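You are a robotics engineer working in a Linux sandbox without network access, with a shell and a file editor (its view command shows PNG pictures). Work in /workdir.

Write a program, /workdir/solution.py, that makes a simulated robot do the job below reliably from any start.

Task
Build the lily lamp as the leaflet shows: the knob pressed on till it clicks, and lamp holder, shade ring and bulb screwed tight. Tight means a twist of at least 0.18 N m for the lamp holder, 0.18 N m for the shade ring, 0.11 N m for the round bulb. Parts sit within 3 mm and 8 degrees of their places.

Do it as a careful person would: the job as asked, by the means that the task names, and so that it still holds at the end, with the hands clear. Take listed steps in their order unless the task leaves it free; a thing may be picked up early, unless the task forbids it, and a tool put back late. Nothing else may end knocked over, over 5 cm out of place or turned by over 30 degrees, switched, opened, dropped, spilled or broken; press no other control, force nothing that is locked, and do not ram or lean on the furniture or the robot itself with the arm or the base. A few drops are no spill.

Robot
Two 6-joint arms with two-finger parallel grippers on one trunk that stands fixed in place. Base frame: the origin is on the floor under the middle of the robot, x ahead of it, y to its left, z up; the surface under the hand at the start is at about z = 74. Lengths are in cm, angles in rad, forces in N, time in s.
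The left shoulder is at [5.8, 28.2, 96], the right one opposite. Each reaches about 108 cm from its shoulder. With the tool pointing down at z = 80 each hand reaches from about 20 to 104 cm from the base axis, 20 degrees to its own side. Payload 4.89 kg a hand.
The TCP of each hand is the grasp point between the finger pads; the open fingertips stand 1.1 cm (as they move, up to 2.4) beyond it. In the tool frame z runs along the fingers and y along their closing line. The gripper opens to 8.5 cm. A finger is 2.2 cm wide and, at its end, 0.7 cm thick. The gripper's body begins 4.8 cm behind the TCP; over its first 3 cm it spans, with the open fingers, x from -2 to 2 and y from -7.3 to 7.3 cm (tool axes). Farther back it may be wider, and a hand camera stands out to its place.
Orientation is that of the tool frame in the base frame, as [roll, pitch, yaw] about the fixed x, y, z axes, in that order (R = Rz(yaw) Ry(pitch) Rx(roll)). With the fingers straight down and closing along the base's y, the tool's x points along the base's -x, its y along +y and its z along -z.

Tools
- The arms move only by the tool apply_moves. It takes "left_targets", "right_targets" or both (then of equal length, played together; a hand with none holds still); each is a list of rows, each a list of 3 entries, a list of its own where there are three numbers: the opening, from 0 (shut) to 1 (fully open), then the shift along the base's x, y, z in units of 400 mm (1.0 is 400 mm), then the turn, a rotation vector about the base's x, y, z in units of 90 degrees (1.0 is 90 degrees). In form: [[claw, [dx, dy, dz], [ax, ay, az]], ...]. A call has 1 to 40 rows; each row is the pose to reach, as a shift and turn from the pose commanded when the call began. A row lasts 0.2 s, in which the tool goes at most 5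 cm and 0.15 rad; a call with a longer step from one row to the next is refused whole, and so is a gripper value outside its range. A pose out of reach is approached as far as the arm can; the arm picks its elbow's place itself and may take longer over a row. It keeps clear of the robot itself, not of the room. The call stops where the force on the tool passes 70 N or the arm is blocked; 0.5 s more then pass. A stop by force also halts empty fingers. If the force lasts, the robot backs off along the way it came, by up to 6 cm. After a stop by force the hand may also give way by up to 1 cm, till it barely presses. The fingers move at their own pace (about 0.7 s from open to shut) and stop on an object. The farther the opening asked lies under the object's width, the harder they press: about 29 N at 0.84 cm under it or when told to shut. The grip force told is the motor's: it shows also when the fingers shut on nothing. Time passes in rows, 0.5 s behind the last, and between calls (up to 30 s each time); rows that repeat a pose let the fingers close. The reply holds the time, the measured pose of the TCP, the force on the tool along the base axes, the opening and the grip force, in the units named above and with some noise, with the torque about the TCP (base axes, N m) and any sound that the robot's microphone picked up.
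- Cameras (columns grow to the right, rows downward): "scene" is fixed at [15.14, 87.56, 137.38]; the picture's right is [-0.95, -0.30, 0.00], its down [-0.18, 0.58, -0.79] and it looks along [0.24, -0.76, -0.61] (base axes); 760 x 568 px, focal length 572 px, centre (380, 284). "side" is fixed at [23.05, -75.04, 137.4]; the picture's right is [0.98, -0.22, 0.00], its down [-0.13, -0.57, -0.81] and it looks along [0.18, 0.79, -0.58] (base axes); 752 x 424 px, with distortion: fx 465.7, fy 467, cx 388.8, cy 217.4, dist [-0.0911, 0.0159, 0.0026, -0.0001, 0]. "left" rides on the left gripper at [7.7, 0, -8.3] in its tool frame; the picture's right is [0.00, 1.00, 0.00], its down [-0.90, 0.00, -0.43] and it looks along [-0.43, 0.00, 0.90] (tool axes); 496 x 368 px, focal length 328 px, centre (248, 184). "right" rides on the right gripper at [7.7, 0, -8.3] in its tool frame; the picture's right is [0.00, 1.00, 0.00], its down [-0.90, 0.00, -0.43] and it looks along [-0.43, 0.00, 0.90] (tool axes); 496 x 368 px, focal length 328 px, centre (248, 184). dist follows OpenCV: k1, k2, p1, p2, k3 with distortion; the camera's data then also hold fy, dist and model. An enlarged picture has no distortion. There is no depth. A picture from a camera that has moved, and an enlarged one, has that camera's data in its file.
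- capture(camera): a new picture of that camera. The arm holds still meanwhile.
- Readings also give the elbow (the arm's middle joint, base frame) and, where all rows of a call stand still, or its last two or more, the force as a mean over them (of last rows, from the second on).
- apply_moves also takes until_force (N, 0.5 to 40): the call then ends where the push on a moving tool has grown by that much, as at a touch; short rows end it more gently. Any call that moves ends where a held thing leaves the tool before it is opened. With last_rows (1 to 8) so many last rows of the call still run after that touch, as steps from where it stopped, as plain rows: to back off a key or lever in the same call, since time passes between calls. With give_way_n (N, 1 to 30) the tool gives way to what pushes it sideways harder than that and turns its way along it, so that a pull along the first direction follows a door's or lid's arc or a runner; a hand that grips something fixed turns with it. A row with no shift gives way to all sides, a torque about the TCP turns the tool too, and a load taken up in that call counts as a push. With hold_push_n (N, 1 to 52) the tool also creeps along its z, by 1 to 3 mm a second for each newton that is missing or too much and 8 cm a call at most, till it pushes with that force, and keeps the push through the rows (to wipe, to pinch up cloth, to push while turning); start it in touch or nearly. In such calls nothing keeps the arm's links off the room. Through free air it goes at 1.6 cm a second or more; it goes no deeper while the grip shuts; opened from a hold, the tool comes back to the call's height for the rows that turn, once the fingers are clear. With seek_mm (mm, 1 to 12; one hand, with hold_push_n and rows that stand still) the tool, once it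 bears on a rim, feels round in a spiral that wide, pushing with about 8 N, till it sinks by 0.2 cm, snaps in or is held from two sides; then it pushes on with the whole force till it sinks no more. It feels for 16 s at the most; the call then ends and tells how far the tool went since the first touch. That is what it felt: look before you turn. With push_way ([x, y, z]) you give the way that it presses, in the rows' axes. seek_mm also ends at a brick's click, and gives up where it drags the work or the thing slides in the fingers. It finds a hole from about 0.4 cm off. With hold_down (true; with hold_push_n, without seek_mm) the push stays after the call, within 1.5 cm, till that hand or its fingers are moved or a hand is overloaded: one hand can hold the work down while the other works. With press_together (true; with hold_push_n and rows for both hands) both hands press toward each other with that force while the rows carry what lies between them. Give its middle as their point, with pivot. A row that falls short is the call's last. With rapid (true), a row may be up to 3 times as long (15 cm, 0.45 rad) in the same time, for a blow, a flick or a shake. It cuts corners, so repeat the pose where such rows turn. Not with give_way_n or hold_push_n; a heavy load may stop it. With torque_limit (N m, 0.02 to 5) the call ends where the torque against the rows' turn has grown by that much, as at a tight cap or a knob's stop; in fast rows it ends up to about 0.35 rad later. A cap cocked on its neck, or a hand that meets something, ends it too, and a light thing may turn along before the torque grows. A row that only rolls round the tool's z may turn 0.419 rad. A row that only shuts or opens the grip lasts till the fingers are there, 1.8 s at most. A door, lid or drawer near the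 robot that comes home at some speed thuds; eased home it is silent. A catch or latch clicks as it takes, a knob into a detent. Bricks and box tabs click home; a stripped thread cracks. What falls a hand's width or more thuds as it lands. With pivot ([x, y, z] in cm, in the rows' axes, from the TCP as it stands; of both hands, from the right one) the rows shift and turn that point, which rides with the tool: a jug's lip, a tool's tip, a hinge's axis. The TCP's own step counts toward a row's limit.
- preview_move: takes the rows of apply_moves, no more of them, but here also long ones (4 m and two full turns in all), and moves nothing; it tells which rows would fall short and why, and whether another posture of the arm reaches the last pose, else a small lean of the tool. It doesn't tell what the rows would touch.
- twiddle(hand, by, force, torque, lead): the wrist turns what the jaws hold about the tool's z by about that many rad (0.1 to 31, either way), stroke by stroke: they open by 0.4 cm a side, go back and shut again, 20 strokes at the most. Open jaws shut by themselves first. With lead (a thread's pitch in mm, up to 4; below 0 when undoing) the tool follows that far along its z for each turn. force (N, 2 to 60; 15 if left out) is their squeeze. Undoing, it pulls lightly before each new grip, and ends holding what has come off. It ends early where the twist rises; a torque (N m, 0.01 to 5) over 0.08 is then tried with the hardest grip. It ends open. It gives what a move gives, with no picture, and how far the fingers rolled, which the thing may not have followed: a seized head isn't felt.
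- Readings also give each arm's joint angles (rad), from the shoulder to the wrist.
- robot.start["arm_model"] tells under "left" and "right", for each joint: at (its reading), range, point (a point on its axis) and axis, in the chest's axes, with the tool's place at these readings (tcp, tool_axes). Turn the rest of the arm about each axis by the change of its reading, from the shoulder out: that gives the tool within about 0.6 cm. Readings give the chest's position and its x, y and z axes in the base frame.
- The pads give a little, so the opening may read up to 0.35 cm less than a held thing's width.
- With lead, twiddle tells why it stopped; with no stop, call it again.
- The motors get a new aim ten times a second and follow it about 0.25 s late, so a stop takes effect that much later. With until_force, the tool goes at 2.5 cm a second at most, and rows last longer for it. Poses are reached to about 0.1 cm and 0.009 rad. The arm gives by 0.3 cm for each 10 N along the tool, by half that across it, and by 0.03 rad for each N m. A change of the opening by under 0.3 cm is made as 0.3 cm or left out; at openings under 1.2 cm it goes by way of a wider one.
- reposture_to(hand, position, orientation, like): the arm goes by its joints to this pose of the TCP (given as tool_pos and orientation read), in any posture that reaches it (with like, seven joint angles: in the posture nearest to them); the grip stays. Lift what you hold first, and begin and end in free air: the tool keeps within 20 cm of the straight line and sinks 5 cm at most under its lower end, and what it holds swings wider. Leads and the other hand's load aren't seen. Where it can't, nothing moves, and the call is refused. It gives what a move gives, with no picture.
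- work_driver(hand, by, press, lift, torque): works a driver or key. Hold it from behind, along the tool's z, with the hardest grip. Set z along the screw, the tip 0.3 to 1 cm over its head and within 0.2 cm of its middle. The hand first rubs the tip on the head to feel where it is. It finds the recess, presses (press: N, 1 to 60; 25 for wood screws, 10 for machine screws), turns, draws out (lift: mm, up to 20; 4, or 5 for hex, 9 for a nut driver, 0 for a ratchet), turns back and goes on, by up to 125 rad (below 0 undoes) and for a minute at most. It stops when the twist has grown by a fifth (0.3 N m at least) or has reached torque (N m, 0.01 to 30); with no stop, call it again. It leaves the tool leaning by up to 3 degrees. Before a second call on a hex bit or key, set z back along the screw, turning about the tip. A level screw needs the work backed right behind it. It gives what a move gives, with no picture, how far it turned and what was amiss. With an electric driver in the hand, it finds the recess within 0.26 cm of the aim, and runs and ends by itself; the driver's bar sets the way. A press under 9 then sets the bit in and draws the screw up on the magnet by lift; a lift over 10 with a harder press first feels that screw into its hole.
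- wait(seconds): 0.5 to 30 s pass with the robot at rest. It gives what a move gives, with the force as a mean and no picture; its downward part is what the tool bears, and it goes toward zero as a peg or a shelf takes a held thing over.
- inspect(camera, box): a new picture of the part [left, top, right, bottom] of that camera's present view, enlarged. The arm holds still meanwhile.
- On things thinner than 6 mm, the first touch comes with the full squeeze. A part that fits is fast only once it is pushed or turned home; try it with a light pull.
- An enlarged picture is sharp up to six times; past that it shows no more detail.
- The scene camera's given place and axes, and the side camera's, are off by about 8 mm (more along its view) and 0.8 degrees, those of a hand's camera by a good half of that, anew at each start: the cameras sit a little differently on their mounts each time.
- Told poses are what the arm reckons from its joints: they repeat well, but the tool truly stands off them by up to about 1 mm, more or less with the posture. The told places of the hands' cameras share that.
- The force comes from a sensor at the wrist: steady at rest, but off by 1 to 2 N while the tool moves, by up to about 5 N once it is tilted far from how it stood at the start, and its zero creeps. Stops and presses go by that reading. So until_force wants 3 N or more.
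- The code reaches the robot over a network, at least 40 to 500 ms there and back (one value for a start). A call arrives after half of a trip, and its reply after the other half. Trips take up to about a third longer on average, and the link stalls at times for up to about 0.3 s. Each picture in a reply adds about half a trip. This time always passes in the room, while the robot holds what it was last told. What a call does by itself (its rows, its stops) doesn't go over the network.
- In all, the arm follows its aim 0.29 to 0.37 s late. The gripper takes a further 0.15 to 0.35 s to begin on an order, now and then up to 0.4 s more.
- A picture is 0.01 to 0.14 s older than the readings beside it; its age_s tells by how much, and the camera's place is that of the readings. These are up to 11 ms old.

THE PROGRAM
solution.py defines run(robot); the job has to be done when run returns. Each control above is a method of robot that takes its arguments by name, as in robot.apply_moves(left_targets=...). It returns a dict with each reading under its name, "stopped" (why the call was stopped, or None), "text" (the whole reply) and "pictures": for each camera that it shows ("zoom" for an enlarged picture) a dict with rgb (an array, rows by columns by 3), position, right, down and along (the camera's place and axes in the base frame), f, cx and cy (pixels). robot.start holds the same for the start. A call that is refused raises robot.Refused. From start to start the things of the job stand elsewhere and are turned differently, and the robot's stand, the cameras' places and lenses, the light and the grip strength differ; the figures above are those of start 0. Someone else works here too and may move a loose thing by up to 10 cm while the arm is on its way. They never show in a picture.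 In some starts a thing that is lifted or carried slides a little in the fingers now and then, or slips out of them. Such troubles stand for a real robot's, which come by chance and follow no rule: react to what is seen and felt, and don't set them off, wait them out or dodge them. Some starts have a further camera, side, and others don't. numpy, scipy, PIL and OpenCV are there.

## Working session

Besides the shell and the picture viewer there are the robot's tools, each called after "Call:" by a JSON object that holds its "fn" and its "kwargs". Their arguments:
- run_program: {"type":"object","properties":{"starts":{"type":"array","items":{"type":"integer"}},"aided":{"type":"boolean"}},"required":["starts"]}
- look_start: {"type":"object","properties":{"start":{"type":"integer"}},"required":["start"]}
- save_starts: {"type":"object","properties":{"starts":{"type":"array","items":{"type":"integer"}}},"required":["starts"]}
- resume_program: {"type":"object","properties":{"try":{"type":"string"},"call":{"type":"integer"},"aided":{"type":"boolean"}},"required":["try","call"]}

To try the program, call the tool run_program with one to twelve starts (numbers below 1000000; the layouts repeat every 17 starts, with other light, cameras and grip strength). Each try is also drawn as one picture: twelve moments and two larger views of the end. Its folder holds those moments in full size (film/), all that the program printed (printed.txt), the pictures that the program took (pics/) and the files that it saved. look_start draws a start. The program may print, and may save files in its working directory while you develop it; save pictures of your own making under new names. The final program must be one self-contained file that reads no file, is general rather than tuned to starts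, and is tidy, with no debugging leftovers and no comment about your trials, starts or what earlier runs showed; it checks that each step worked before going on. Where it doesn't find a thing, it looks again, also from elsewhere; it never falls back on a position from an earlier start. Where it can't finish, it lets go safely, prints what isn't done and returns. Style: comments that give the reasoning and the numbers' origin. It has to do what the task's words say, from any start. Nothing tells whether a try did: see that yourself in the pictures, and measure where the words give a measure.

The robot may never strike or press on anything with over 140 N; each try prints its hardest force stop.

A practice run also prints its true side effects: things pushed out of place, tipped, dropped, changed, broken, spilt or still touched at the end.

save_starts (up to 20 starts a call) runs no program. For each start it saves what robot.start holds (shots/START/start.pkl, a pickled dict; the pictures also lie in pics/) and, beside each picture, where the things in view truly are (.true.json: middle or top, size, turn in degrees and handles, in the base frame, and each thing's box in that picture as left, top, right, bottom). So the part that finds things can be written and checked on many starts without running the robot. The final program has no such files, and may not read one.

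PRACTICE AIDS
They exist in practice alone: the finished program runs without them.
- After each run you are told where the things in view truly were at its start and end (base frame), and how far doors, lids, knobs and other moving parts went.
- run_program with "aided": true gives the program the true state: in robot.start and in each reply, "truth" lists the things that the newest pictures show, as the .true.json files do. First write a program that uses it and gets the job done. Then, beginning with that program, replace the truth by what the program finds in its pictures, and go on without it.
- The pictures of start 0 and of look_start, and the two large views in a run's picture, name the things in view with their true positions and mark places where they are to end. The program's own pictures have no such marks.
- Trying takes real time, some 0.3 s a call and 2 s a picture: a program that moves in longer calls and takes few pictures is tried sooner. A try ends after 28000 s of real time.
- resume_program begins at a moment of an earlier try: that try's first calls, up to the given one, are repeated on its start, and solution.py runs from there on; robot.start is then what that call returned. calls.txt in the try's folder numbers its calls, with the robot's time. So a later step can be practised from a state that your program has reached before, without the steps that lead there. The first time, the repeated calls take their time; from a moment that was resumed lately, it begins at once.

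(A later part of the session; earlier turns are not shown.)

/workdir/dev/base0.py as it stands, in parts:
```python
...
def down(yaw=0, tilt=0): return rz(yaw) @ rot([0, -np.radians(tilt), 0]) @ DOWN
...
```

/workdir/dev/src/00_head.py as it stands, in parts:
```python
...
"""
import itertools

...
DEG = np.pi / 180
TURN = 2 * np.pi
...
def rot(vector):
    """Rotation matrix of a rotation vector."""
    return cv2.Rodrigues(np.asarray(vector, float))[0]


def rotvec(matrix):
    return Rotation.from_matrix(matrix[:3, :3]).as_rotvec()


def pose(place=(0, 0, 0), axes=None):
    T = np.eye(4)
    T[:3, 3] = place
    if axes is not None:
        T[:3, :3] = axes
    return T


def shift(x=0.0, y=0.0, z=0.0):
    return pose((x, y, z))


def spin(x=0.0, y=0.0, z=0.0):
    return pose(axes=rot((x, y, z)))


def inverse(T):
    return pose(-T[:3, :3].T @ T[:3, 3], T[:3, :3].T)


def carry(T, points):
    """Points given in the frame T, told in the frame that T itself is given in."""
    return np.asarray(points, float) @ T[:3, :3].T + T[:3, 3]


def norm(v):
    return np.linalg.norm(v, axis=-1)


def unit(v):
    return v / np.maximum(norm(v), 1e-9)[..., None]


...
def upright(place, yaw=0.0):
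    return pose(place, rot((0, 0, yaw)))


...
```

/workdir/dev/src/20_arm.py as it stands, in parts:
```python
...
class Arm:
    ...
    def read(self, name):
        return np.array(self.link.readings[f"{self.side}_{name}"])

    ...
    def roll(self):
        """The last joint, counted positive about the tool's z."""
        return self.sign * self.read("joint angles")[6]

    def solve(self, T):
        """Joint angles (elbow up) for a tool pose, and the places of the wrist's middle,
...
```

View /workdir/v/a.png

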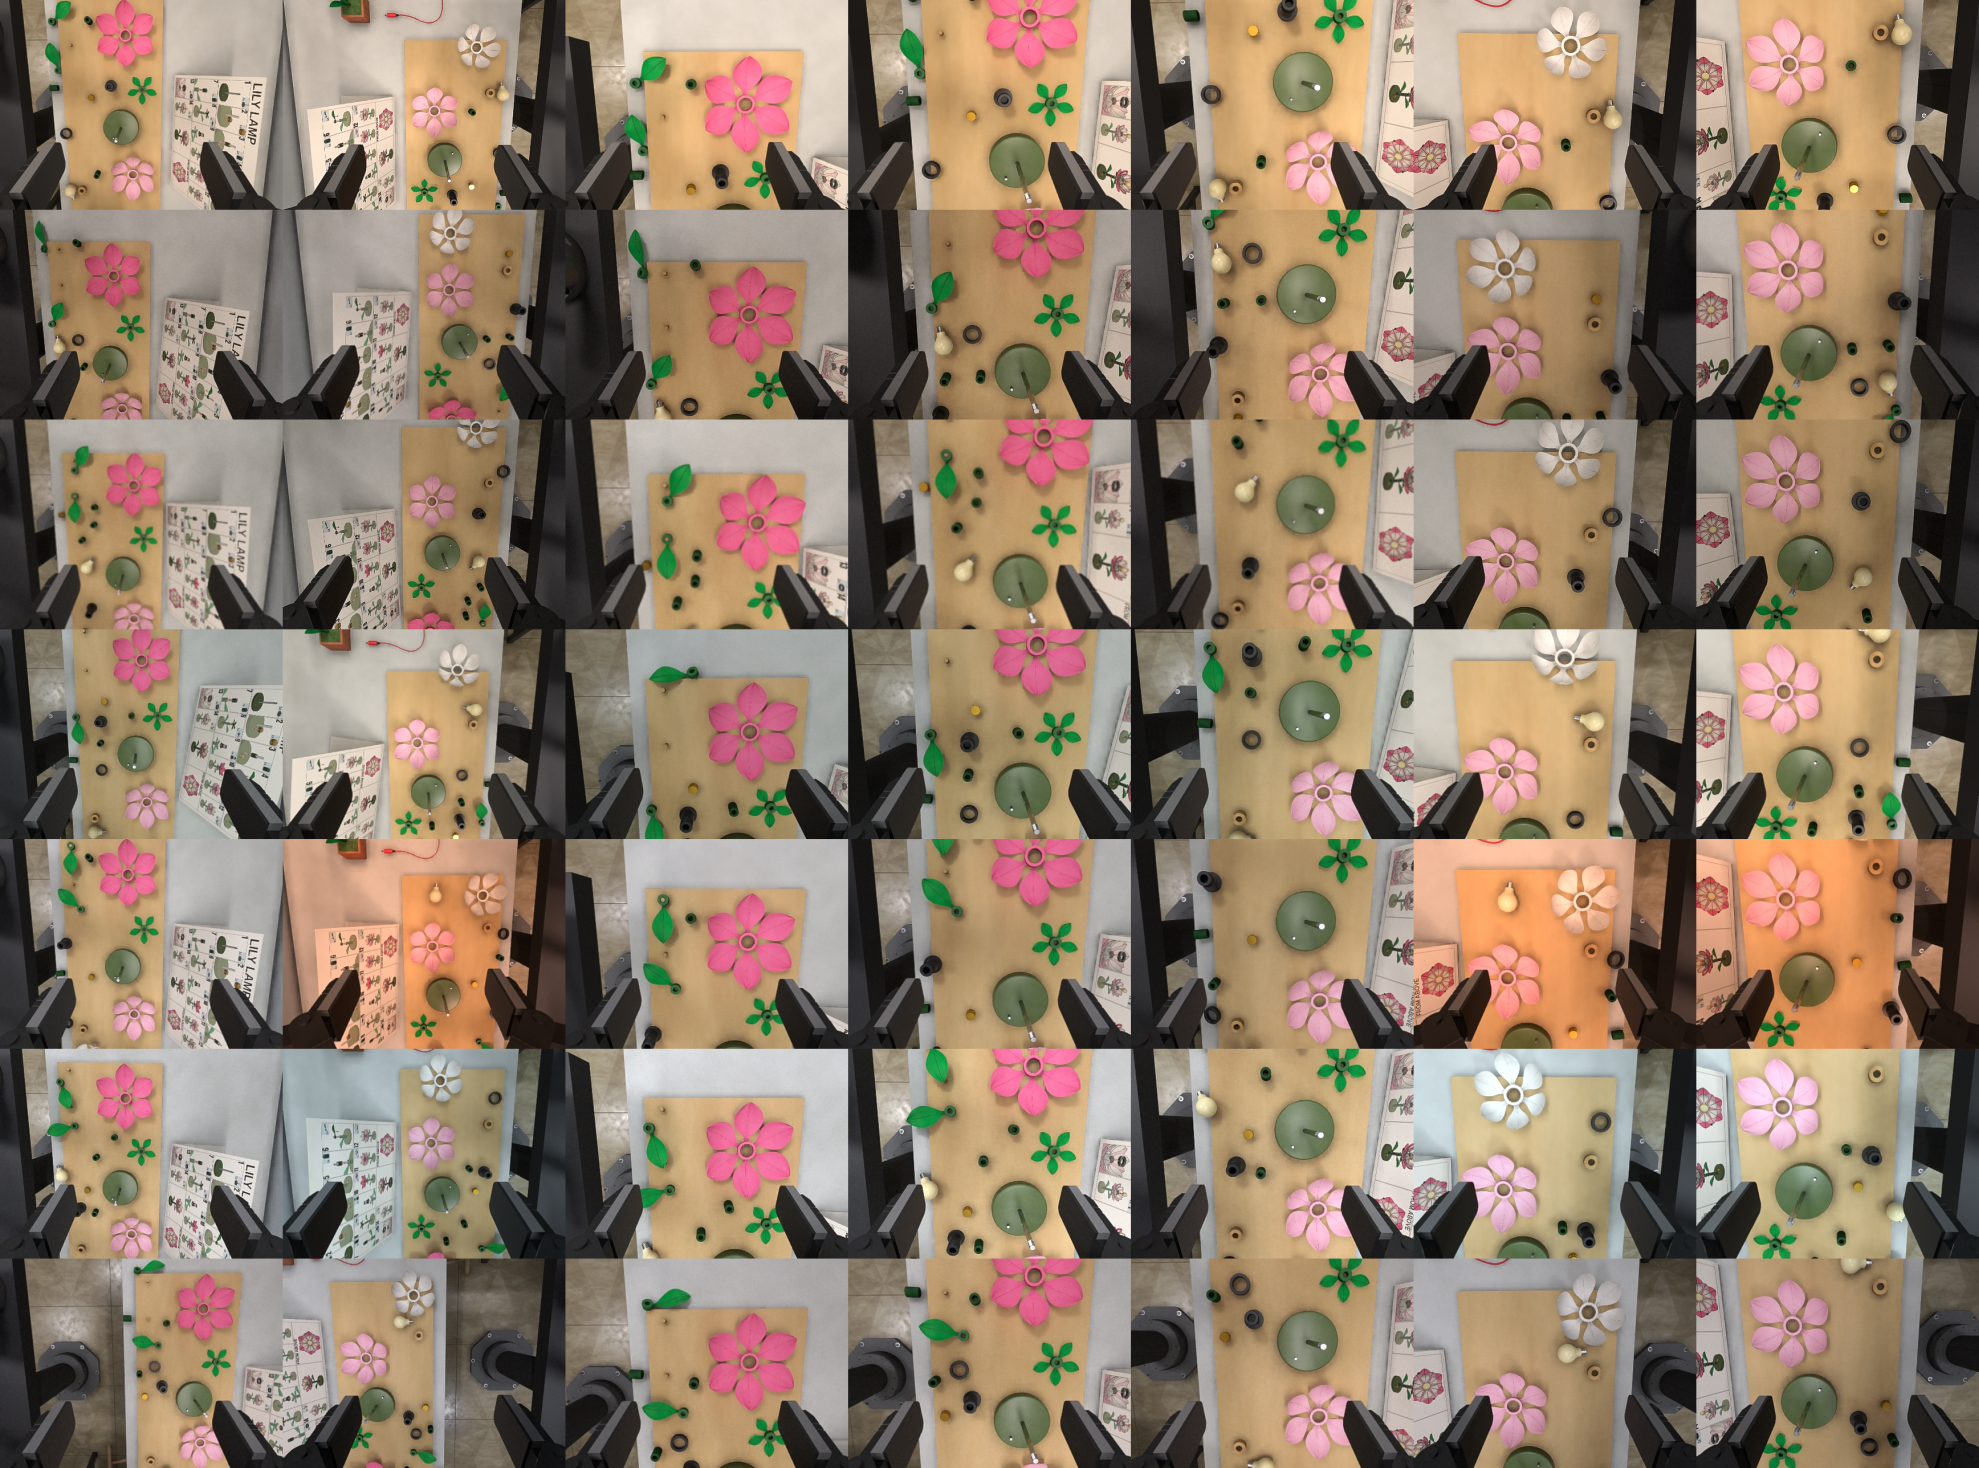

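```bash
cd /workdir && cat > dev/src/10_shapes.py <<'E'

# -------------------------------------------------------------------------- shapes

class Shape:
    """A mesh of four-cornered faces, made of grids of points (rows x columns x 3)."""

    def __init__(self, grids):
        points, faces = [], []
        for grid in grids:
            index = sum(map(len, points)) + np.arange(grid.shape[0] * grid.shape[1]).reshape(grid.shape[:2])
            faces.append(np.stack([index[:-1, :-1], index[:-1, 1:], index[1:, 1:], index[1:, :-1]], -1).reshape(-1, 4))
            points.append(grid.reshape(-1, 3))
        self.points, merged = np.unique(np.round(np.vstack(points), 5) + 0.0, axis=0, return_inverse=True)
        self.faces = merged.ravel()[np.vstack(faces)]
        self.corners = self.points[self.faces]
        self.normals = unit(np.cross(self.corners[:, 2] - self.corners[:, 0], self.corners[:, 3] - self.corners[:, 1]))
        self.triangles = np.vstack([self.corners[:, :3], self.corners[:, [0, 2, 3]]])
        self.middle = (self.points.min(0) + self.points.max(0)) / 2
        self.radius = norm(self.points - self.middle).max()
        sides = {}
        for number, face in enumerate(self.faces):
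            for a, b in zip(face, np.roll(face, 1)):
                if a != b:
                    sides.setdefault((min(a, b), max(a, b)), []).append(number)
        self.edges = np.array(list(sides))
        self.beside = np.array([(faces[0], faces[-1]) for faces in sides.values()])
        bend = (self.normals[self.beside[:, 0]] * self.normals[self.beside[:, 1]]).sum(1)
        # Free rims and creases of over 35 degrees show from any side; other edges only as outline.
        self.sharp = (self.beside[:, 0] == self.beside[:, 1]) | (bend < np.cos(35 * DEG))
        self.clouds = {}

    def cloud(self, spacing):
        """Points all over the surface, about so far apart."""
        if spacing not in self.clouds:
            patches = []
            for a, b, c, d in self.corners:
                u, v = (np.linspace(0, 1, int(length / spacing * 1.4) + 2)
                        for length in (max(norm(b - a), norm(c - d)), max(norm(d - a), norm(c - b))))
                near, far = a + u[:, None] * (b - a), d + u[:, None] * (c - d)
                patches.append((near + v[:, None, None] * (far - near)).reshape(-1, 3))
            points = np.vstack(patches)
            self.clouds[spacing] = points[np.unique(np.round(points / spacing), axis=0, return_index=True)[1]]
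        return self.clouds[spacing]

    def lines(self, eye, spacing):
        """Points, with their directions, on the edges that an eye at this place may see."""
        facing = ((self.corners[:, 0] - eye) * self.normals).sum(1) > 0
        edges = self.edges[self.sharp | (facing[self.beside[:, 0]] != facing[self.beside[:, 1]])]
        start, way = self.points[edges[:, 0]], self.points[edges[:, 1]] - self.points[edges[:, 0]]
        ends = np.cumsum(norm(way))
        at = np.arange(spacing / 2, ends[-1], spacing)
        which = np.searchsorted(ends, at)
        share = 1 - (ends[which] - at) / norm(way)[which]
        return start[which] + share[:, None] * way[which], unit(way[which])


def turned(profile, place=(0, 0, 0), sides=32):
    """The grid of a body of revolution with this profile of (radius, height)."""
    radius, height = np.array(profile, float).T[:, :, None]
    angle = np.linspace(0, TURN, sides + 1)
    return np.stack([radius * np.cos(angle), radius * np.sin(angle), height + 0 * angle], -1) + place


def tube(radius, height, bore, mouth):
    """The grid of a hub or sleeve, whose bore is chamfered out to mouth at both ends."""
    cut = mouth - bore
    return turned([(mouth, 0), (radius, 0), (radius, height), (mouth, height),
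                   (bore, height - cut), (bore, cut), (mouth, 0)])


def petals(count, rows):
    """Grids of petals; a row is the distance from the axis, the half width there, and
    the heights of the rim and of the midrib."""
    reach, width, rim, rib = np.array(rows, float).T[:, :, None]
    across = np.linspace(-1, 1, 5)
    grid = np.stack([reach + 0 * across, width * across, rib + (rim - rib) * across ** 2], -1)
    return [carry(spin(z=TURN * i / count), grid) for i in range(count)]


def block(low, high):
    """The grids of a box."""
    (x0, y0, z0), (x1, y1, z1) = low, high
    ring = [(x0, y0), (x1, y0), (x1, y1), (x0, y1), (x0, y0)]
    return [np.array([[(x, y, z) for x, y in ring] for z in (z0, z1)], float)] + [
        np.array([[(x, y, z) for x in (x0, x1)] for y in (y0, y1)], float) for z in (z0, z1)]

E
cat > dev/src/30_edges.py <<'E'

# ------------------------------------------------------------------- fitting edges

class View:
    """A picture of a hand camera, with the tool's pose and the fingers' gap as it was taken."""

    def __init__(self, camera, picture, tool, gap):
        self.camera, self.tool, self.gap = camera, tool, gap
        self.rgb = np.asarray(picture["rgb"], np.float32)
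        self.focal, self.centre = picture["f"], np.array([picture["cx"], picture["cy"]]) - 0.5
        self.size = np.array(self.rgb.shape[1::-1])
        # Edges are sought in logarithms, where a colour cast drops out; the 16 keeps the grain of
        # dark places down. Shadows change only the brightness, so that counts less than the hue.
        r, g, b = np.moveaxis(np.log(cv2.GaussianBlur(self.rgb, (0, 0), 0.7) + 16), -1, 0)
        self.tones = np.dstack([0.25 * (r + 2 * g + b), 1.5 * (r - g), 1.2 * (g - b)])

    @property
    def eye(self):
        return self.tool @ self.camera.mount

    def pixels(self, seen):
        """Picture places of points in the camera's frame."""
        return self.centre + self.focal * seen[..., :2] / np.maximum(seen[..., 2:], 0.1)

    def project(self, points):
        return self.pixels(carry(inverse(self.eye), points))

    def rays(self, pixels):
        flat = (np.asarray(pixels, float) - self.centre) / self.focal
        return unit(np.concatenate([flat, np.ones_like(flat[..., :1])], -1)) @ self.eye[:3, :3].T

    def on_level(self, pixels, height):
        rays, eye = self.rays(pixels), self.eye[:3, 3]
        return eye + rays * (height - eye[2]) / np.minimum(rays[..., 2:], -0.05)

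    def inside(self, pixels, border=3):
        return np.all((pixels > border) & (pixels < self.size - 1 - border), axis=-1)


def hidden(seen, triangles):
    """Which points lie behind one of the triangles; all in a camera's frame."""
    triangles = triangles[triangles[:, :, 2].min(1) > 0.5]
    rays, flat = seen / seen[:, 2:], triangles[..., :2] / triangles[..., 2:]
    near = np.all((flat.max(1) > rays[:, :2].min(0)) & (flat.min(1) < rays[:, :2].max(0)), axis=1)
    a, b, c = np.moveaxis(triangles[near], 1, 0)
    volume = (a * np.cross(b, c)).sum(1)
    solid = np.abs(volume) > 1e-7
    # A ray is a mix of a triangle's corners; it hits where all three shares are positive.
    shares = [rays.astype(np.float32) @ (np.cross(p, q)[solid] / volume[solid, None]).T.astype(np.float32)
              for p, q in ((b, c), (c, a), (a, b))]
    hit = np.minimum(np.minimum(shares[0], shares[1]), shares[2]) > 0
    return np.any(hit & ((shares[0] + shares[1] + shares[2]) * (seen[:, 2:] - 0.12) > 1), axis=1)


def visible_lines(view, shape, T, others=()):
    """The edge points of a shape at T that the view shows, past itself, the fingers
    and the other (shape, pose) pairs."""
    to_camera = inverse(view.eye)
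    M = to_camera @ T
    points, ways = shape.lines(inverse(M)[:3, 3], 0.1 + 0.025 * shape.radius)
    keep = view.inside(view.pixels(carry(M, points)))
    points, ways = points[keep], ways[keep]
    if len(points):
        screens = [(shape, T), (finger_shape(view.gap), view.tool), *others]
        keep = ~hidden(carry(M, points), np.vstack([carry(to_camera @ P, s.triangles) for s, P in screens]))
        points, ways = points[keep], ways[keep]
    return points, ways


def seek_edges(view, pixels, normals, reach):
    """Looks across each expected edge, about reach pixels far. Gives the offset of the
    likeliest edge, and its worth from 0 to 1, which sinks with weakness and distance."""
    step = max(0.7, reach / 6)
    offsets = step * np.arange(-int(2.5 * reach / step) - 3, int(2.5 * reach / step) + 4)
    along = normals[:, ::-1] * [1, -1]
    profile = 0
    for aside in (-1.5, 0, 1.5):
        places = ((pixels + aside * along)[:, None] + offsets[:, None] * normals[:, None]).astype(np.float32)
        profile = profile + cv2.remap(view.tones, places, None, cv2.INTER_LINEAR, borderMode=cv2.BORDER_REPLICATE) / 3
    slope = norm(profile[:, 2:] - profile[:, :-2])
    before, here, after = slope[:, :-2], slope[:, 1:-1], slope[:, 2:]
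    peak = offsets[2:-2] + step * np.clip(0.5 * (after - before) / np.maximum(2 * here - before - after, 1e-6), -0.5, 0.5)
    # Grain alone makes slopes up to about 0.025; 0.1 more is a plain edge.
    strength = np.maximum(here - 0.025, 0) * ((here >= before) & (here >= after))
    worth = strength / (strength + 0.05) * np.exp(-0.5 * (peak / reach) ** 2)
    best = (np.arange(len(pixels)), worth.argmax(1))
    return peak[best], worth[best]


def fit_edges(scene, doubt, reaches):
    """Finds the parameters for which the shapes' edges lie on those in the pictures.

    scene(parameters) lists (view, shape, pose, other things in the way); doubt is how far
    each parameter may be expected to lie from zero. The search narrows through reaches (cm).
    Gives the parameters and the worth of every edge point in the last round."""
    doubt = np.asarray(doubt, float)
    x, worth = np.zeros(len(doubt)), np.zeros(0)

    def frames(parameters):
        return [inverse(view.eye) @ T for view, _, T, _ in scene(parameters)]

    for reach in reaches:
        sights = [(view, *visible_lines(view, shape, T, others)) for view, shape, T, others in scene(x)]
        for _ in range(3):
            nudged = [frames(x + 1e-4 * direction) for direction in np.eye(len(x))]
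            slopes, misses, weights, worths = [], [], [], []
            for i, ((view, points, ways), M) in enumerate(zip(sights, frames(x))):
                if len(points) == 0:
                    continue
                seen = carry(M, points)
                pixels = view.pixels(seen)
                normals = unit(view.pixels(carry(M, points + 0.01 * ways)) - pixels)[:, ::-1] * [1, -1]
                wide = max(1.0, reach * view.focal / max(seen[:, 2].mean(), 1))
                miss, good = seek_edges(view, pixels, normals, wide)
                slopes.append(np.stack([((view.pixels(carry(N[i], points)) - pixels) * normals).sum(1) / 1e-4
                                        for N in nudged], 1))
                misses.append(miss)
                weights.append(good / wide ** 2)
                worths.append(good)
            if not slopes:
                return x, np.zeros(0)
            J, miss, weight, worth = np.vstack(slopes), *map(np.concatenate, (misses, weights, worths))
            x = x + np.linalg.solve(J.T @ (J * weight[:, None]) + np.diag(doubt ** -2),
                                    J.T @ (weight * miss) - x / doubt ** 2)
    return x, worth

E
cat > dev/src/15_hand.py <<'E'

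# --------------------------------------------------------------------- the gripper

def tip_reach(gap):
    """How far the fingertips stand beyond the TCP; found by touching the board at these gaps."""
    return float(np.interp(gap, [0, 2.2, 3.2, 4.2, 5.5, 8.5], [2.40, 2.42, 2.33, 2.21, 2.0, 1.1]))


def finger_boxes(gap):
    """Boxes (low corner, high corner) round the fingers in the tool's frame, measured in
    pictures of one hand taken by the other: pad, its backing, the joint and the links."""
    y, tip = gap / 2, tip_reach(gap)
    one = [((-1.1, y, tip - 3.75), (1.1, y + 0.66, tip)),
           ((-0.75, y + 0.6, tip - 3.8), (0.75, y + 1.32, tip - 0.65)),
           ((-1.4, y, tip - 5.5), (1.4, y + 2.9, tip - 3.75)),
           ((-1.9, 0.4 * y + 0.6, -5.5), (1.9, 0.7 * y + 4.2, tip - 5.4))]
    return one + [((x0, -y1, z0), (x1, -y0, z1)) for (x0, y0, z0), (x1, y1, z1) in one]


@functools.lru_cache(maxsize=64)
def finger_shape(gap):
    """The fingers as a screen for the camera, a millimetre too large so that their own
    edges aren't taken for those of a part."""
    return Shape([grid for low, high in finger_boxes(gap)
                  for grid in block(np.subtract(low, 0.1), np.add(high, 0.1))])

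E
sed -i 's/^import itertools/import functools\nimport itertools/' dev/src/00_head.py
cat > dev/lib.py <<'E'
import pickle,glob,sys,time,os
def load(*names,g=None):
    for n in names: exec(compile(open(f'/workdir/dev/src/{n}.py').read(),n,'exec'),g)
E
cat > dev/vis.py <<'E'
# offline helpers: exec'd after the modules
import pickle,glob,time
np.set_printoptions(precision=3, suppress=True, linewidth=200)
def mont(ims,cols,out='v/a.png',scale=1):
    ims=list(ims)+[np.zeros_like(ims[0])]*(-len(ims)%cols)
    m=np.vstack([np.hstack(ims[i:i+cols]) for i in range(0,len(ims),cols)])[...,::-1]
    cv2.imwrite(out,m if scale==1 else cv2.resize(m,None,fx=scale,fy=scale,interpolation=cv2.INTER_AREA))
def overlay(view,items,label='',k=1,gamma=1):
    im=cv2.resize((255*(view.rgb/255)**gamma).astype(np.uint8),None,fx=k,fy=k,interpolation=cv2.INTER_CUBIC)
    for i,(s,T) in enumerate(items):
        p,w=visible_lines(view,s,T,[x for j,x in enumerate(items) if j!=i])
        for u,v in (view.project(carry(T,p))+0.5)*k-0.5: cv2.circle(im,(int(u*16),int(v*16)),12,(0,255,255),-1,cv2.LINE_AA,4)
    cv2.putText(im,label,(3,14),0,0.5,(0,0,0),3); cv2.putText(im,label,(3,14),0,0.5,(255,255,0),1)
    return im
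class Cam0:
    def __init__(s,shot):
        p=shot['pic']; s.told=inverse(shot['tool'])@pose(p['position'],np.array([p['right'],p['down'],p['along']]).T); s.mount=s.told.copy()
def dataset(path):
    d=pickle.load(open(path+'/data.pkl','rb')); cams={}
    for s in d['shots']:
        if s['side'] not in cams: cams[s['side']]=Cam0(s)
        s['view']=View(cams[s['side']],s['pic'],s['tool'],round(s['gap'],1))
    d['cams']=cams; return d
RUNS=sorted(p[:-9] for p in glob.glob('runs/01[45]_*/data.pkl'))
E
cat > /tmp/t.py <<'E'
for f in ('00_head','10_shapes','15_hand','20_arm','30_edges'): exec(open(f'dev/src/{f}.py').read())
exec(open('dev/vis.py').read())
d=dataset(RUNS[3])
for s in d['shots'][:12]:
    print(s['tag'],Cam0(s).told[:3].ravel(),s['pic']['f'],s['pic']['cx'],s['pic']['cy'],s['pic']['rgb'].shape,s['pic'].keys() if s['tag']=='far' else '')
E
python3 /tmp/t.py; cat runs/015_start17/pics/020_zoom.json 2>/dev/null | head -30; ls runs/015_start17/pics | head -30 | tr '\n' ' '
```

```text
far [ 0.002 -0.903 -0.429  7.778  1.     0.002 -0.     0.096  0.001 -0.429  0.903 -8.341] 328.0 248.0 184.0 (368, 496, 3) dict_keys(['position', 'right', 'down', 'along', 'f', 'cx', 'cy', 'age_s', 'rgb'])
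far [ 0.001 -0.902 -0.431  7.646  1.     0.001  0.002 -0.051 -0.001 -0.432  0.902 -8.388] 328.0 248.0 184.0 (368, 496, 3) dict_keys(['position', 'right', 'down', 'along', 'f', 'cx', 'cy', 'age_s', 'rgb'])
survey [ 0.001 -0.903 -0.429  7.748  1.     0.001 -0.001  0.143  0.001 -0.429  0.903 -8.343] 328.0 248.0 184.0 (368, 496, 3) 
survey [ 0.001 -0.903 -0.43   7.772  1.     0.001 -0.001  0.149  0.001 -0.43   0.903 -8.357] 328.0 248.0 184.0 (368, 496, 3) 
survey [-0.    -0.903 -0.43   7.769  1.     0.    -0.002  0.162  0.002 -0.43   0.903 -8.38 ] 328.0 248.0 184.0 (368, 496, 3) 
survey [ 0.003 -0.902 -0.432  7.649  1.     0.003  0.001 -0.041  0.    -0.432  0.902 -8.363] 328.0 248.0 184.0 (368, 496, 3) 
survey [ 0.001 -0.902 -0.432  7.657  1.     0.001  0.    -0.06  -0.    -0.432  0.902 -8.391] 328.0 248.0 184.0 (368, 496, 3) 
calib [ 0.001 -0.902 -0.431  7.674  1.     0.001  0.002 -0.133 -0.001 -0.431  0.902 -8.35 ] 611.5 248.0 285.6 (368, 496, 3) 
calib [ 0.002 -0.903 -0.429  7.508  1.     0.001  0.002 -0.014 -0.001 -0.429  0.903 -8.393] 763.7 523.9 356.3 (368, 496, 3) 
calib [ 0.001 -0.903 -0.429  7.714  1.     0.001 -0.001  0.15   0.001 -0.429  0.903 -8.39 ] 593.7 101.4 283.6 (368, 496, 3) 
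calib [ 0.002 -0.903 -0.431  7.821  1.     0.002  0.    -0.002  0.    -0.431  0.903 -8.409] 825.7 249.3 224.3 (368, 496, 3) 
calib [ 0.    -0.903 -0.429  7.568  1.     0.     0.001  0.114 -0.001 -0.429  0.903 -8.341] 678.0 248.0 295.6 (368, 496, 3) 
000_left.json 000_left.png 000_right.json 000_right.png 000_scene.json 000_scene.png 000_side.json 000_side.png 002_left.json 002_left.png 005_right.json 005_right.png 007_left.json 007_left.png 010_left.json 010_left.png 012_left.json 012_left.png 016_right.json 016_right.png 019_right.json 019_right.png 023_zoom.json 023_zoom.png 025_zoom.json 025_zoom.png 028_zoom.json 028_zoom.png 030_zoom.json 030_zoom.png 
```

```bash
cd /workdir && cat > /tmp/t.py <<'E'
for f in ('00_head','10_shapes','15_hand','20_arm','30_edges'): exec(open(f'dev/src/{f}.py').read())
exec(open('dev/vis.py').read())
for r in RUNS[2:7]:
  d=dataset(r)
  for side in ('left','right'):
    S=[s for s in d['shots'] if s['side']==side]
    A=np.vstack([np.hstack([s['tool'][:3,:3],np.eye(3)]) for s in S]); b=np.hstack([s['pic']['position']-s['tool'][:3,3] for s in S])
    x=np.linalg.lstsq(A,b,rcond=None)[0]; res=(b-A@x).reshape(-1,3)
    rv=np.array([rotvec(Cam0(s).told@inverse(Cam0(S[0]).told)) for s in S])
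    print(r,side,x,'res',res.std(0),np.abs(res).max(),'rot sd',rv.std(0)*1e3)
print(np.hstack([res,np.array([s['tool'][:3,3] for s in S])])[:14])
E
python3 /tmp/t.py; cat runs/015_start17/pics/023_zoom.json
```

```text
runs/014_start28 left [ 7.69   0.008 -8.295 -0.069 -0.141  0.088] res [0.016 0.014 0.017] 0.035929347758786534 rot sd [0.828 0.866 0.712]
runs/014_start28 right [ 7.703  0.001 -8.282 -0.012 -0.085  0.078] res [0.014 0.013 0.022] 0.04269313949275144 rot sd [0.793 0.766 0.499]
runs/015_start17 left [ 7.684  0.013 -8.293  0.131  0.06   0.083] res [0.025 0.015 0.016] 0.059131266863312604 rot sd [1.007 1.019 0.61 ]
runs/015_start17 right [ 7.682 -0.002 -8.304  0.047  0.064  0.055] res [0.013 0.013 0.02 ] 0.03783008657682618 rot sd [1.    1.017 0.556]
runs/015_start22 left [ 7.685  0.005 -8.334  0.006  0.12   0.021] res [0.014 0.02  0.015] 0.03719923053772867 rot sd [0.652 0.787 0.41 ]
runs/015_start22 right [ 7.681  0.    -8.308 -0.026  0.058  0.036] res [0.018 0.019 0.016] 0.04096510270047293 rot sd [0.792 0.851 0.558]
runs/015_start25 left [ 7.69   0.    -8.263  0.123 -0.02   0.111] res [0.014 0.015 0.018] 0.04758331075728961 rot sd [0.774 0.921 0.458]
runs/015_start25 right [ 7.692  0.002 -8.261  0.071  0.019  0.092] res [0.013 0.025 0.019] 0.05005985766519405 rot sd [0.688 1.06  0.75 ]
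runs/015_start29 left [ 7.684  0.007 -8.281 -0.047 -0.14   0.086] res [0.013 0.017 0.015] 0.038960540476462135 rot sd [0.703 0.817 0.685]
runs/015_start29 right [ 7.692 -0.001 -8.312  0.012 -0.076  0.047] res [0.022 0.015 0.012] 0.047749844348623505 rot sd [0.876 0.918 0.535]
[[ -0.012   0.001   0.003  55.94  -16.03  130.91 ]
 [ -0.02   -0.009   0.008  46.66  -17.91  106.95 ]
 [  0.014   0.011   0.018  46.56   -0.    106.88 ]
 [ -0.017  -0.014  -0.008  53.35   11.03   98.67 ]
 [  0.028   0.003   0.026  41.8    12.61  105.79 ]
 [  0.048   0.003   0.007  53.09    4.55   97.92 ]
 [  0.007   0.003   0.016  54.7    17.31  105.85 ]
 [  0.009   0.003  -0.008  47.57    6.37  100.06 ]
 [  0.001  -0.003  -0.005  41.17  -33.77   93.23 ]
 [ -0.037  -0.046  -0.007  49.46  -32.73   92.7  ]
 [  0.003  -0.      0.004  36.54  -19.06   91.11 ]
 [ -0.004   0.01   -0.007  43.88  -17.77   90.41 ]
 [ -0.035   0.027  -0.016  52.27   -5.66   97.26 ]
 [  0.012   0.     -0.001  62.7    -7.33   97.39 ]]
{"position": [52.22, 3.3, 106.93], "right": [-0.9043, -0.4268, -0.0025], "down": [-0.3861, 0.8156, 0.431], "along": [-0.182, 0.3907, -0.9023], "f": 611.5, "cx": 248.0, "cy": 285.6, "age_s": 0.049}
```

```bash
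cd /workdir && cat > dev/shapes0.py <<'E'
def foot_shape(R=6.4,H=2.2,rr=0.3,rod=0.5,top=14.9,tipr=0.4,sx=3.4,sy=-2.6,sr=0.3,sh=0.9,st=0.27,cb=0.1):
    disc=[(0,0),(R-cb,0),(R,cb)]+[(R-rr+rr*np.cos(a),H-rr+rr*np.sin(a)) for a in np.linspace(0,np.pi/2,5)]+[(0,H)]
    return Shape([turned(disc,sides=64),turned([(rod,H),(rod,top-(rod-tipr)),(tipr,top),(0,top)],sides=16),turned([(sr,H),(sr,H+sh-(sr-st)),(st,H+sh),(0,H+sh)],(sx,sy,0),16)])
E
cat > /tmp/t.py <<'E'
for f in ('00_head','10_shapes','15_hand','20_arm','30_edges'): exec(open(f'dev/src/{f}.py').read())
exec(open('dev/vis.py').read()); exec(open('dev/shapes0.py').read())
foot=foot_shape()
NOM=pose([7.69,0,-8.3],np.array([[0,-0.9028,-0.43],[1,0,0],[0,-0.43,0.9028]])); NOM[:3,:3]=Rotation.from_matrix(NOM[:3,:3]).as_matrix()
def calibrate(d,side,variant=1,foot=foot):
    V=[s for s in d['shots'] if s['side']==side and s['tag']=='calib']; cam=d['cams'][side]
    t=[t for t in d['truth'] if t['name']=='lamp foot'][0]; T0=upright([*t['centre'][:2],74.9],t['yaw']*DEG)
    allv=[s for s in d['shots'] if s['side']==side]
    cams=[pose(s['pic']['position'],Rotation.from_matrix(np.array([s['pic'][k] for k in ('right','down','along')]).T).as_matrix())@inverse(NOM) for s in allv]
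    e=np.mean([c[:3,3]-s['tool'][:3,3] for c,s in zip(cams,allv)],0)
    for c,s in zip(cams,allv):
        s['view'].tool=[s['tool'],pose(s['tool'][:3,3],c[:3,:3]),pose(c[:3,3]-e,c[:3,:3])][variant]
    def scene(x):
        cam.mount=NOM@pose(x[:3],rot(x[3:6])); T=shift(x[6],x[7])@T0@spin(z=x[8])
        return [(s['view'],foot,T,()) for s in V]
    x,w=fit_edges(scene,[.5]*3+[.01]*3+[1,1,.05],[0.6,0.3,0.15,0.07,0.04]); T=scene(x)[0][2]
    offs=[]
    for s in V:
        y,_=fit_edges(lambda y:[(s['view'],foot,shift(y[0],y[1])@T,())],[1,1],[0.07,0.04]); offs.append(y)
    return x,w,T,np.array(offs),e,V
if __name__=='__main__':
  ims=[]
  for r in RUNS[2:7]:
    d=dataset(r)
    for side in ('left','right'):
      for variant in (0,1,2):
        t0=time.time(); x,w,T,offs,e,V=calibrate(d,side,variant)
        print(r[5:],side,variant,len(V),x[:3],x[3:6]/DEG,x[6:],'w %.2f'%w.mean(),'scatter',offs.std(0),'e',e if variant==0 else '','%.1fs'%(time.time()-t0))
    if len(ims)<4: ims+=[overlay(s['view'],[(foot,T)],k=2) for s in V[1:3]]
  mont(ims,2)
E
cp /tmp/t.py dev/cal0.py; python3 /tmp/t.py
```

```text
014_start28 left 0 6 [ 0.093  0.006 -0.809] [ 0.46  -0.053  0.037] [ 0.021  0.019 -0.002] w 0.65 scatter [0.018 0.011] e [-0.058 -0.138  0.086] 0.4s
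014_start28 left 1 6 [ 0.126  0.033 -0.818] [ 0.495 -0.124  0.084] [ 0.033  0.025 -0.006] w 0.65 scatter [0.019 0.011] e  0.5s
014_start28 left 2 6 [ 0.138  0.053 -0.834] [ 0.546 -0.128  0.058] [ 0.042  0.026 -0.005] w 0.66 scatter [0.017 0.007] e  0.4s
014_start28 right 0 6 [-0.463  0.631  0.3  ] [-0.038 -0.174  0.163] [0.02  0.034 0.001] w 0.65 scatter [0.018 0.028] e [-0.011 -0.084  0.064] 0.4s
014_start28 right 1 6 [-0.494  0.624  0.298] [-0.049 -0.119  0.091] [0.031 0.037 0.003] w 0.66 scatter [0.014 0.019] e  0.4s
014_start28 right 2 6 [-0.522  0.61   0.304] [-0.074 -0.069  0.012] [0.04  0.035 0.004] w 0.66 scatter [0.014 0.012] e  0.4s
015_start17 left 0 6 [ 0.602 -0.097  0.095] [-0.187 -0.17   0.087] [-0.066 -0.056  0.009] w 0.67 scatter [0.013 0.011] e [0.129 0.077 0.075] 0.3s
015_start17 left 1 6 [ 0.609 -0.095  0.093] [-0.191 -0.205  0.137] [-0.093 -0.043  0.01 ] w 0.66 scatter [0.011 0.018] e  0.3s
015_start17 left 2 6 [ 0.605 -0.089  0.118] [-0.17  -0.257  0.29 ] [-0.109 -0.056  0.008] w 0.66 scatter [0.012 0.019] e  0.3s
015_start17 right 0 6 [-0.359 -0.375 -0.521] [-0.017 -0.222 -0.088] [0.051 0.006 0.   ] w 0.69 scatter [0.026 0.017] e [0.046 0.081 0.06 ] 0.3s
015_start17 right 1 6 [-0.376 -0.375 -0.525] [-0.    -0.196 -0.077] [0.032 0.029 0.   ] w 0.69 scatter [0.02  0.014] e  0.3s
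015_start17 right 2 6 [-0.417 -0.372 -0.532] [ 0.051 -0.13  -0.153] [0.01  0.021 0.   ] w 0.70 scatter [0.012 0.017] e  0.3s
015_start22 left 0 6 [-0.325  0.02  -0.094] [ 0.29  -0.133  0.064] [0.056 0.    0.   ] w 0.70 scatter [0.014 0.017] e [0.017 0.12  0.059] 0.3s
015_start22 left 1 6 [-0.333  0.023 -0.092] [ 0.295 -0.109 -0.021] [0.07  0.013 0.001] w 0.70 scatter [0.008 0.011] e  0.3s
015_start22 left 2 6 [-0.333  0.02  -0.079] [ 0.298 -0.119  0.047] [ 0.079 -0.002 -0.   ] w 0.69 scatter [0.012 0.02 ] e  0.3s
015_start22 right 0 6 [-0.245  0.409  0.327] [ 0.018 -0.083 -0.041] [0.016 0.045 0.002] w 0.65 scatter [0.022 0.024] e [-0.012  0.06   0.048] 0.3s
015_start22 right 1 6 [-0.24   0.406  0.324] [ 0.025 -0.11   0.021] [0.043 0.05  0.004] w 0.65 scatter [0.025 0.019] e  0.3s
015_start22 right 2 6 [-0.262  0.392  0.309] [ 0.021 -0.061 -0.061] [0.032 0.049 0.004] w 0.66 scatter [0.024 0.018] e  0.3s
015_start25 left 0 6 [-0.249 -0.359 -0.662] [ 0.107  0.047 -0.237] [-0.013 -0.034  0.013] w 0.57 scatter [0.023 0.012] e [ 0.124 -0.011  0.075] 0.4s
015_start25 left 1 6 [-0.211 -0.341 -0.662] [ 0.161 -0.037 -0.221] [-0.012 -0.014  0.01 ] w 0.57 scatter [0.025 0.021] e  0.3s
015_start25 left 2 6 [-0.182 -0.323 -0.658] [ 0.183 -0.132 -0.094] [-0.009 -0.019  0.009] w 0.56 scatter [0.027 0.028] e  0.4s
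015_start25 right 0 6 [ 0.224  0.267 -0.351] [ 0.346  0.156 -0.534] [ 0.002 -0.014  0.006] w 0.67 scatter [0.029 0.013] e [0.066 0.026 0.057] 0.4s
015_start25 right 1 6 [ 0.249  0.279 -0.341] [ 0.391  0.1   -0.427] [-0.023 -0.007  0.005] w 0.67 scatter [0.026 0.014] e  0.4s
015_start25 right 2 6 [ 0.262  0.227 -0.337] [ 0.319  0.059 -0.369] [-0.02  -0.024 -0.002] w 0.67 scatter [0.028 0.01 ] e  0.4s
015_start29 left 0 6 [-0.465  0.214  0.737] [-0.036 -0.149 -0.468] [ 0.029 -0.023  0.018] w 0.67 scatter [0.011 0.018] e [-0.046 -0.147  0.067] 0.4s
015_start29 left 1 6 [-0.495  0.234  0.736] [ 0.005 -0.08  -0.514] [ 0.009 -0.029  0.019] w 0.66 scatter [0.016 0.02 ] e  0.3s
015_start29 left 2 6 [-0.477  0.218  0.745] [ 0.009 -0.107 -0.517] [-0.004 -0.026  0.021] w 0.67 scatter [0.02  0.013] e  0.4s
015_start29 right 0 5 [ 0.178 -0.096  0.107] [ 0.172  0.198 -0.355] [ 0.    -0.045  0.01 ] w 0.65 scatter [0.012 0.021] e [ 0.011 -0.087  0.06 ] 0.3s
015_start29 right 1 5 [ 0.185 -0.093  0.126] [ 0.173  0.183 -0.361] [-0.01  -0.073  0.011] w 0.64 scatter [0.014 0.022] e  0.3s
015_start29 right 2 5 [ 0.151 -0.124  0.124] [ 0.144  0.253 -0.43 ] [-0.001 -0.079  0.013] w 0.64 scatter [0.016 0.025] e  0.3s
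```

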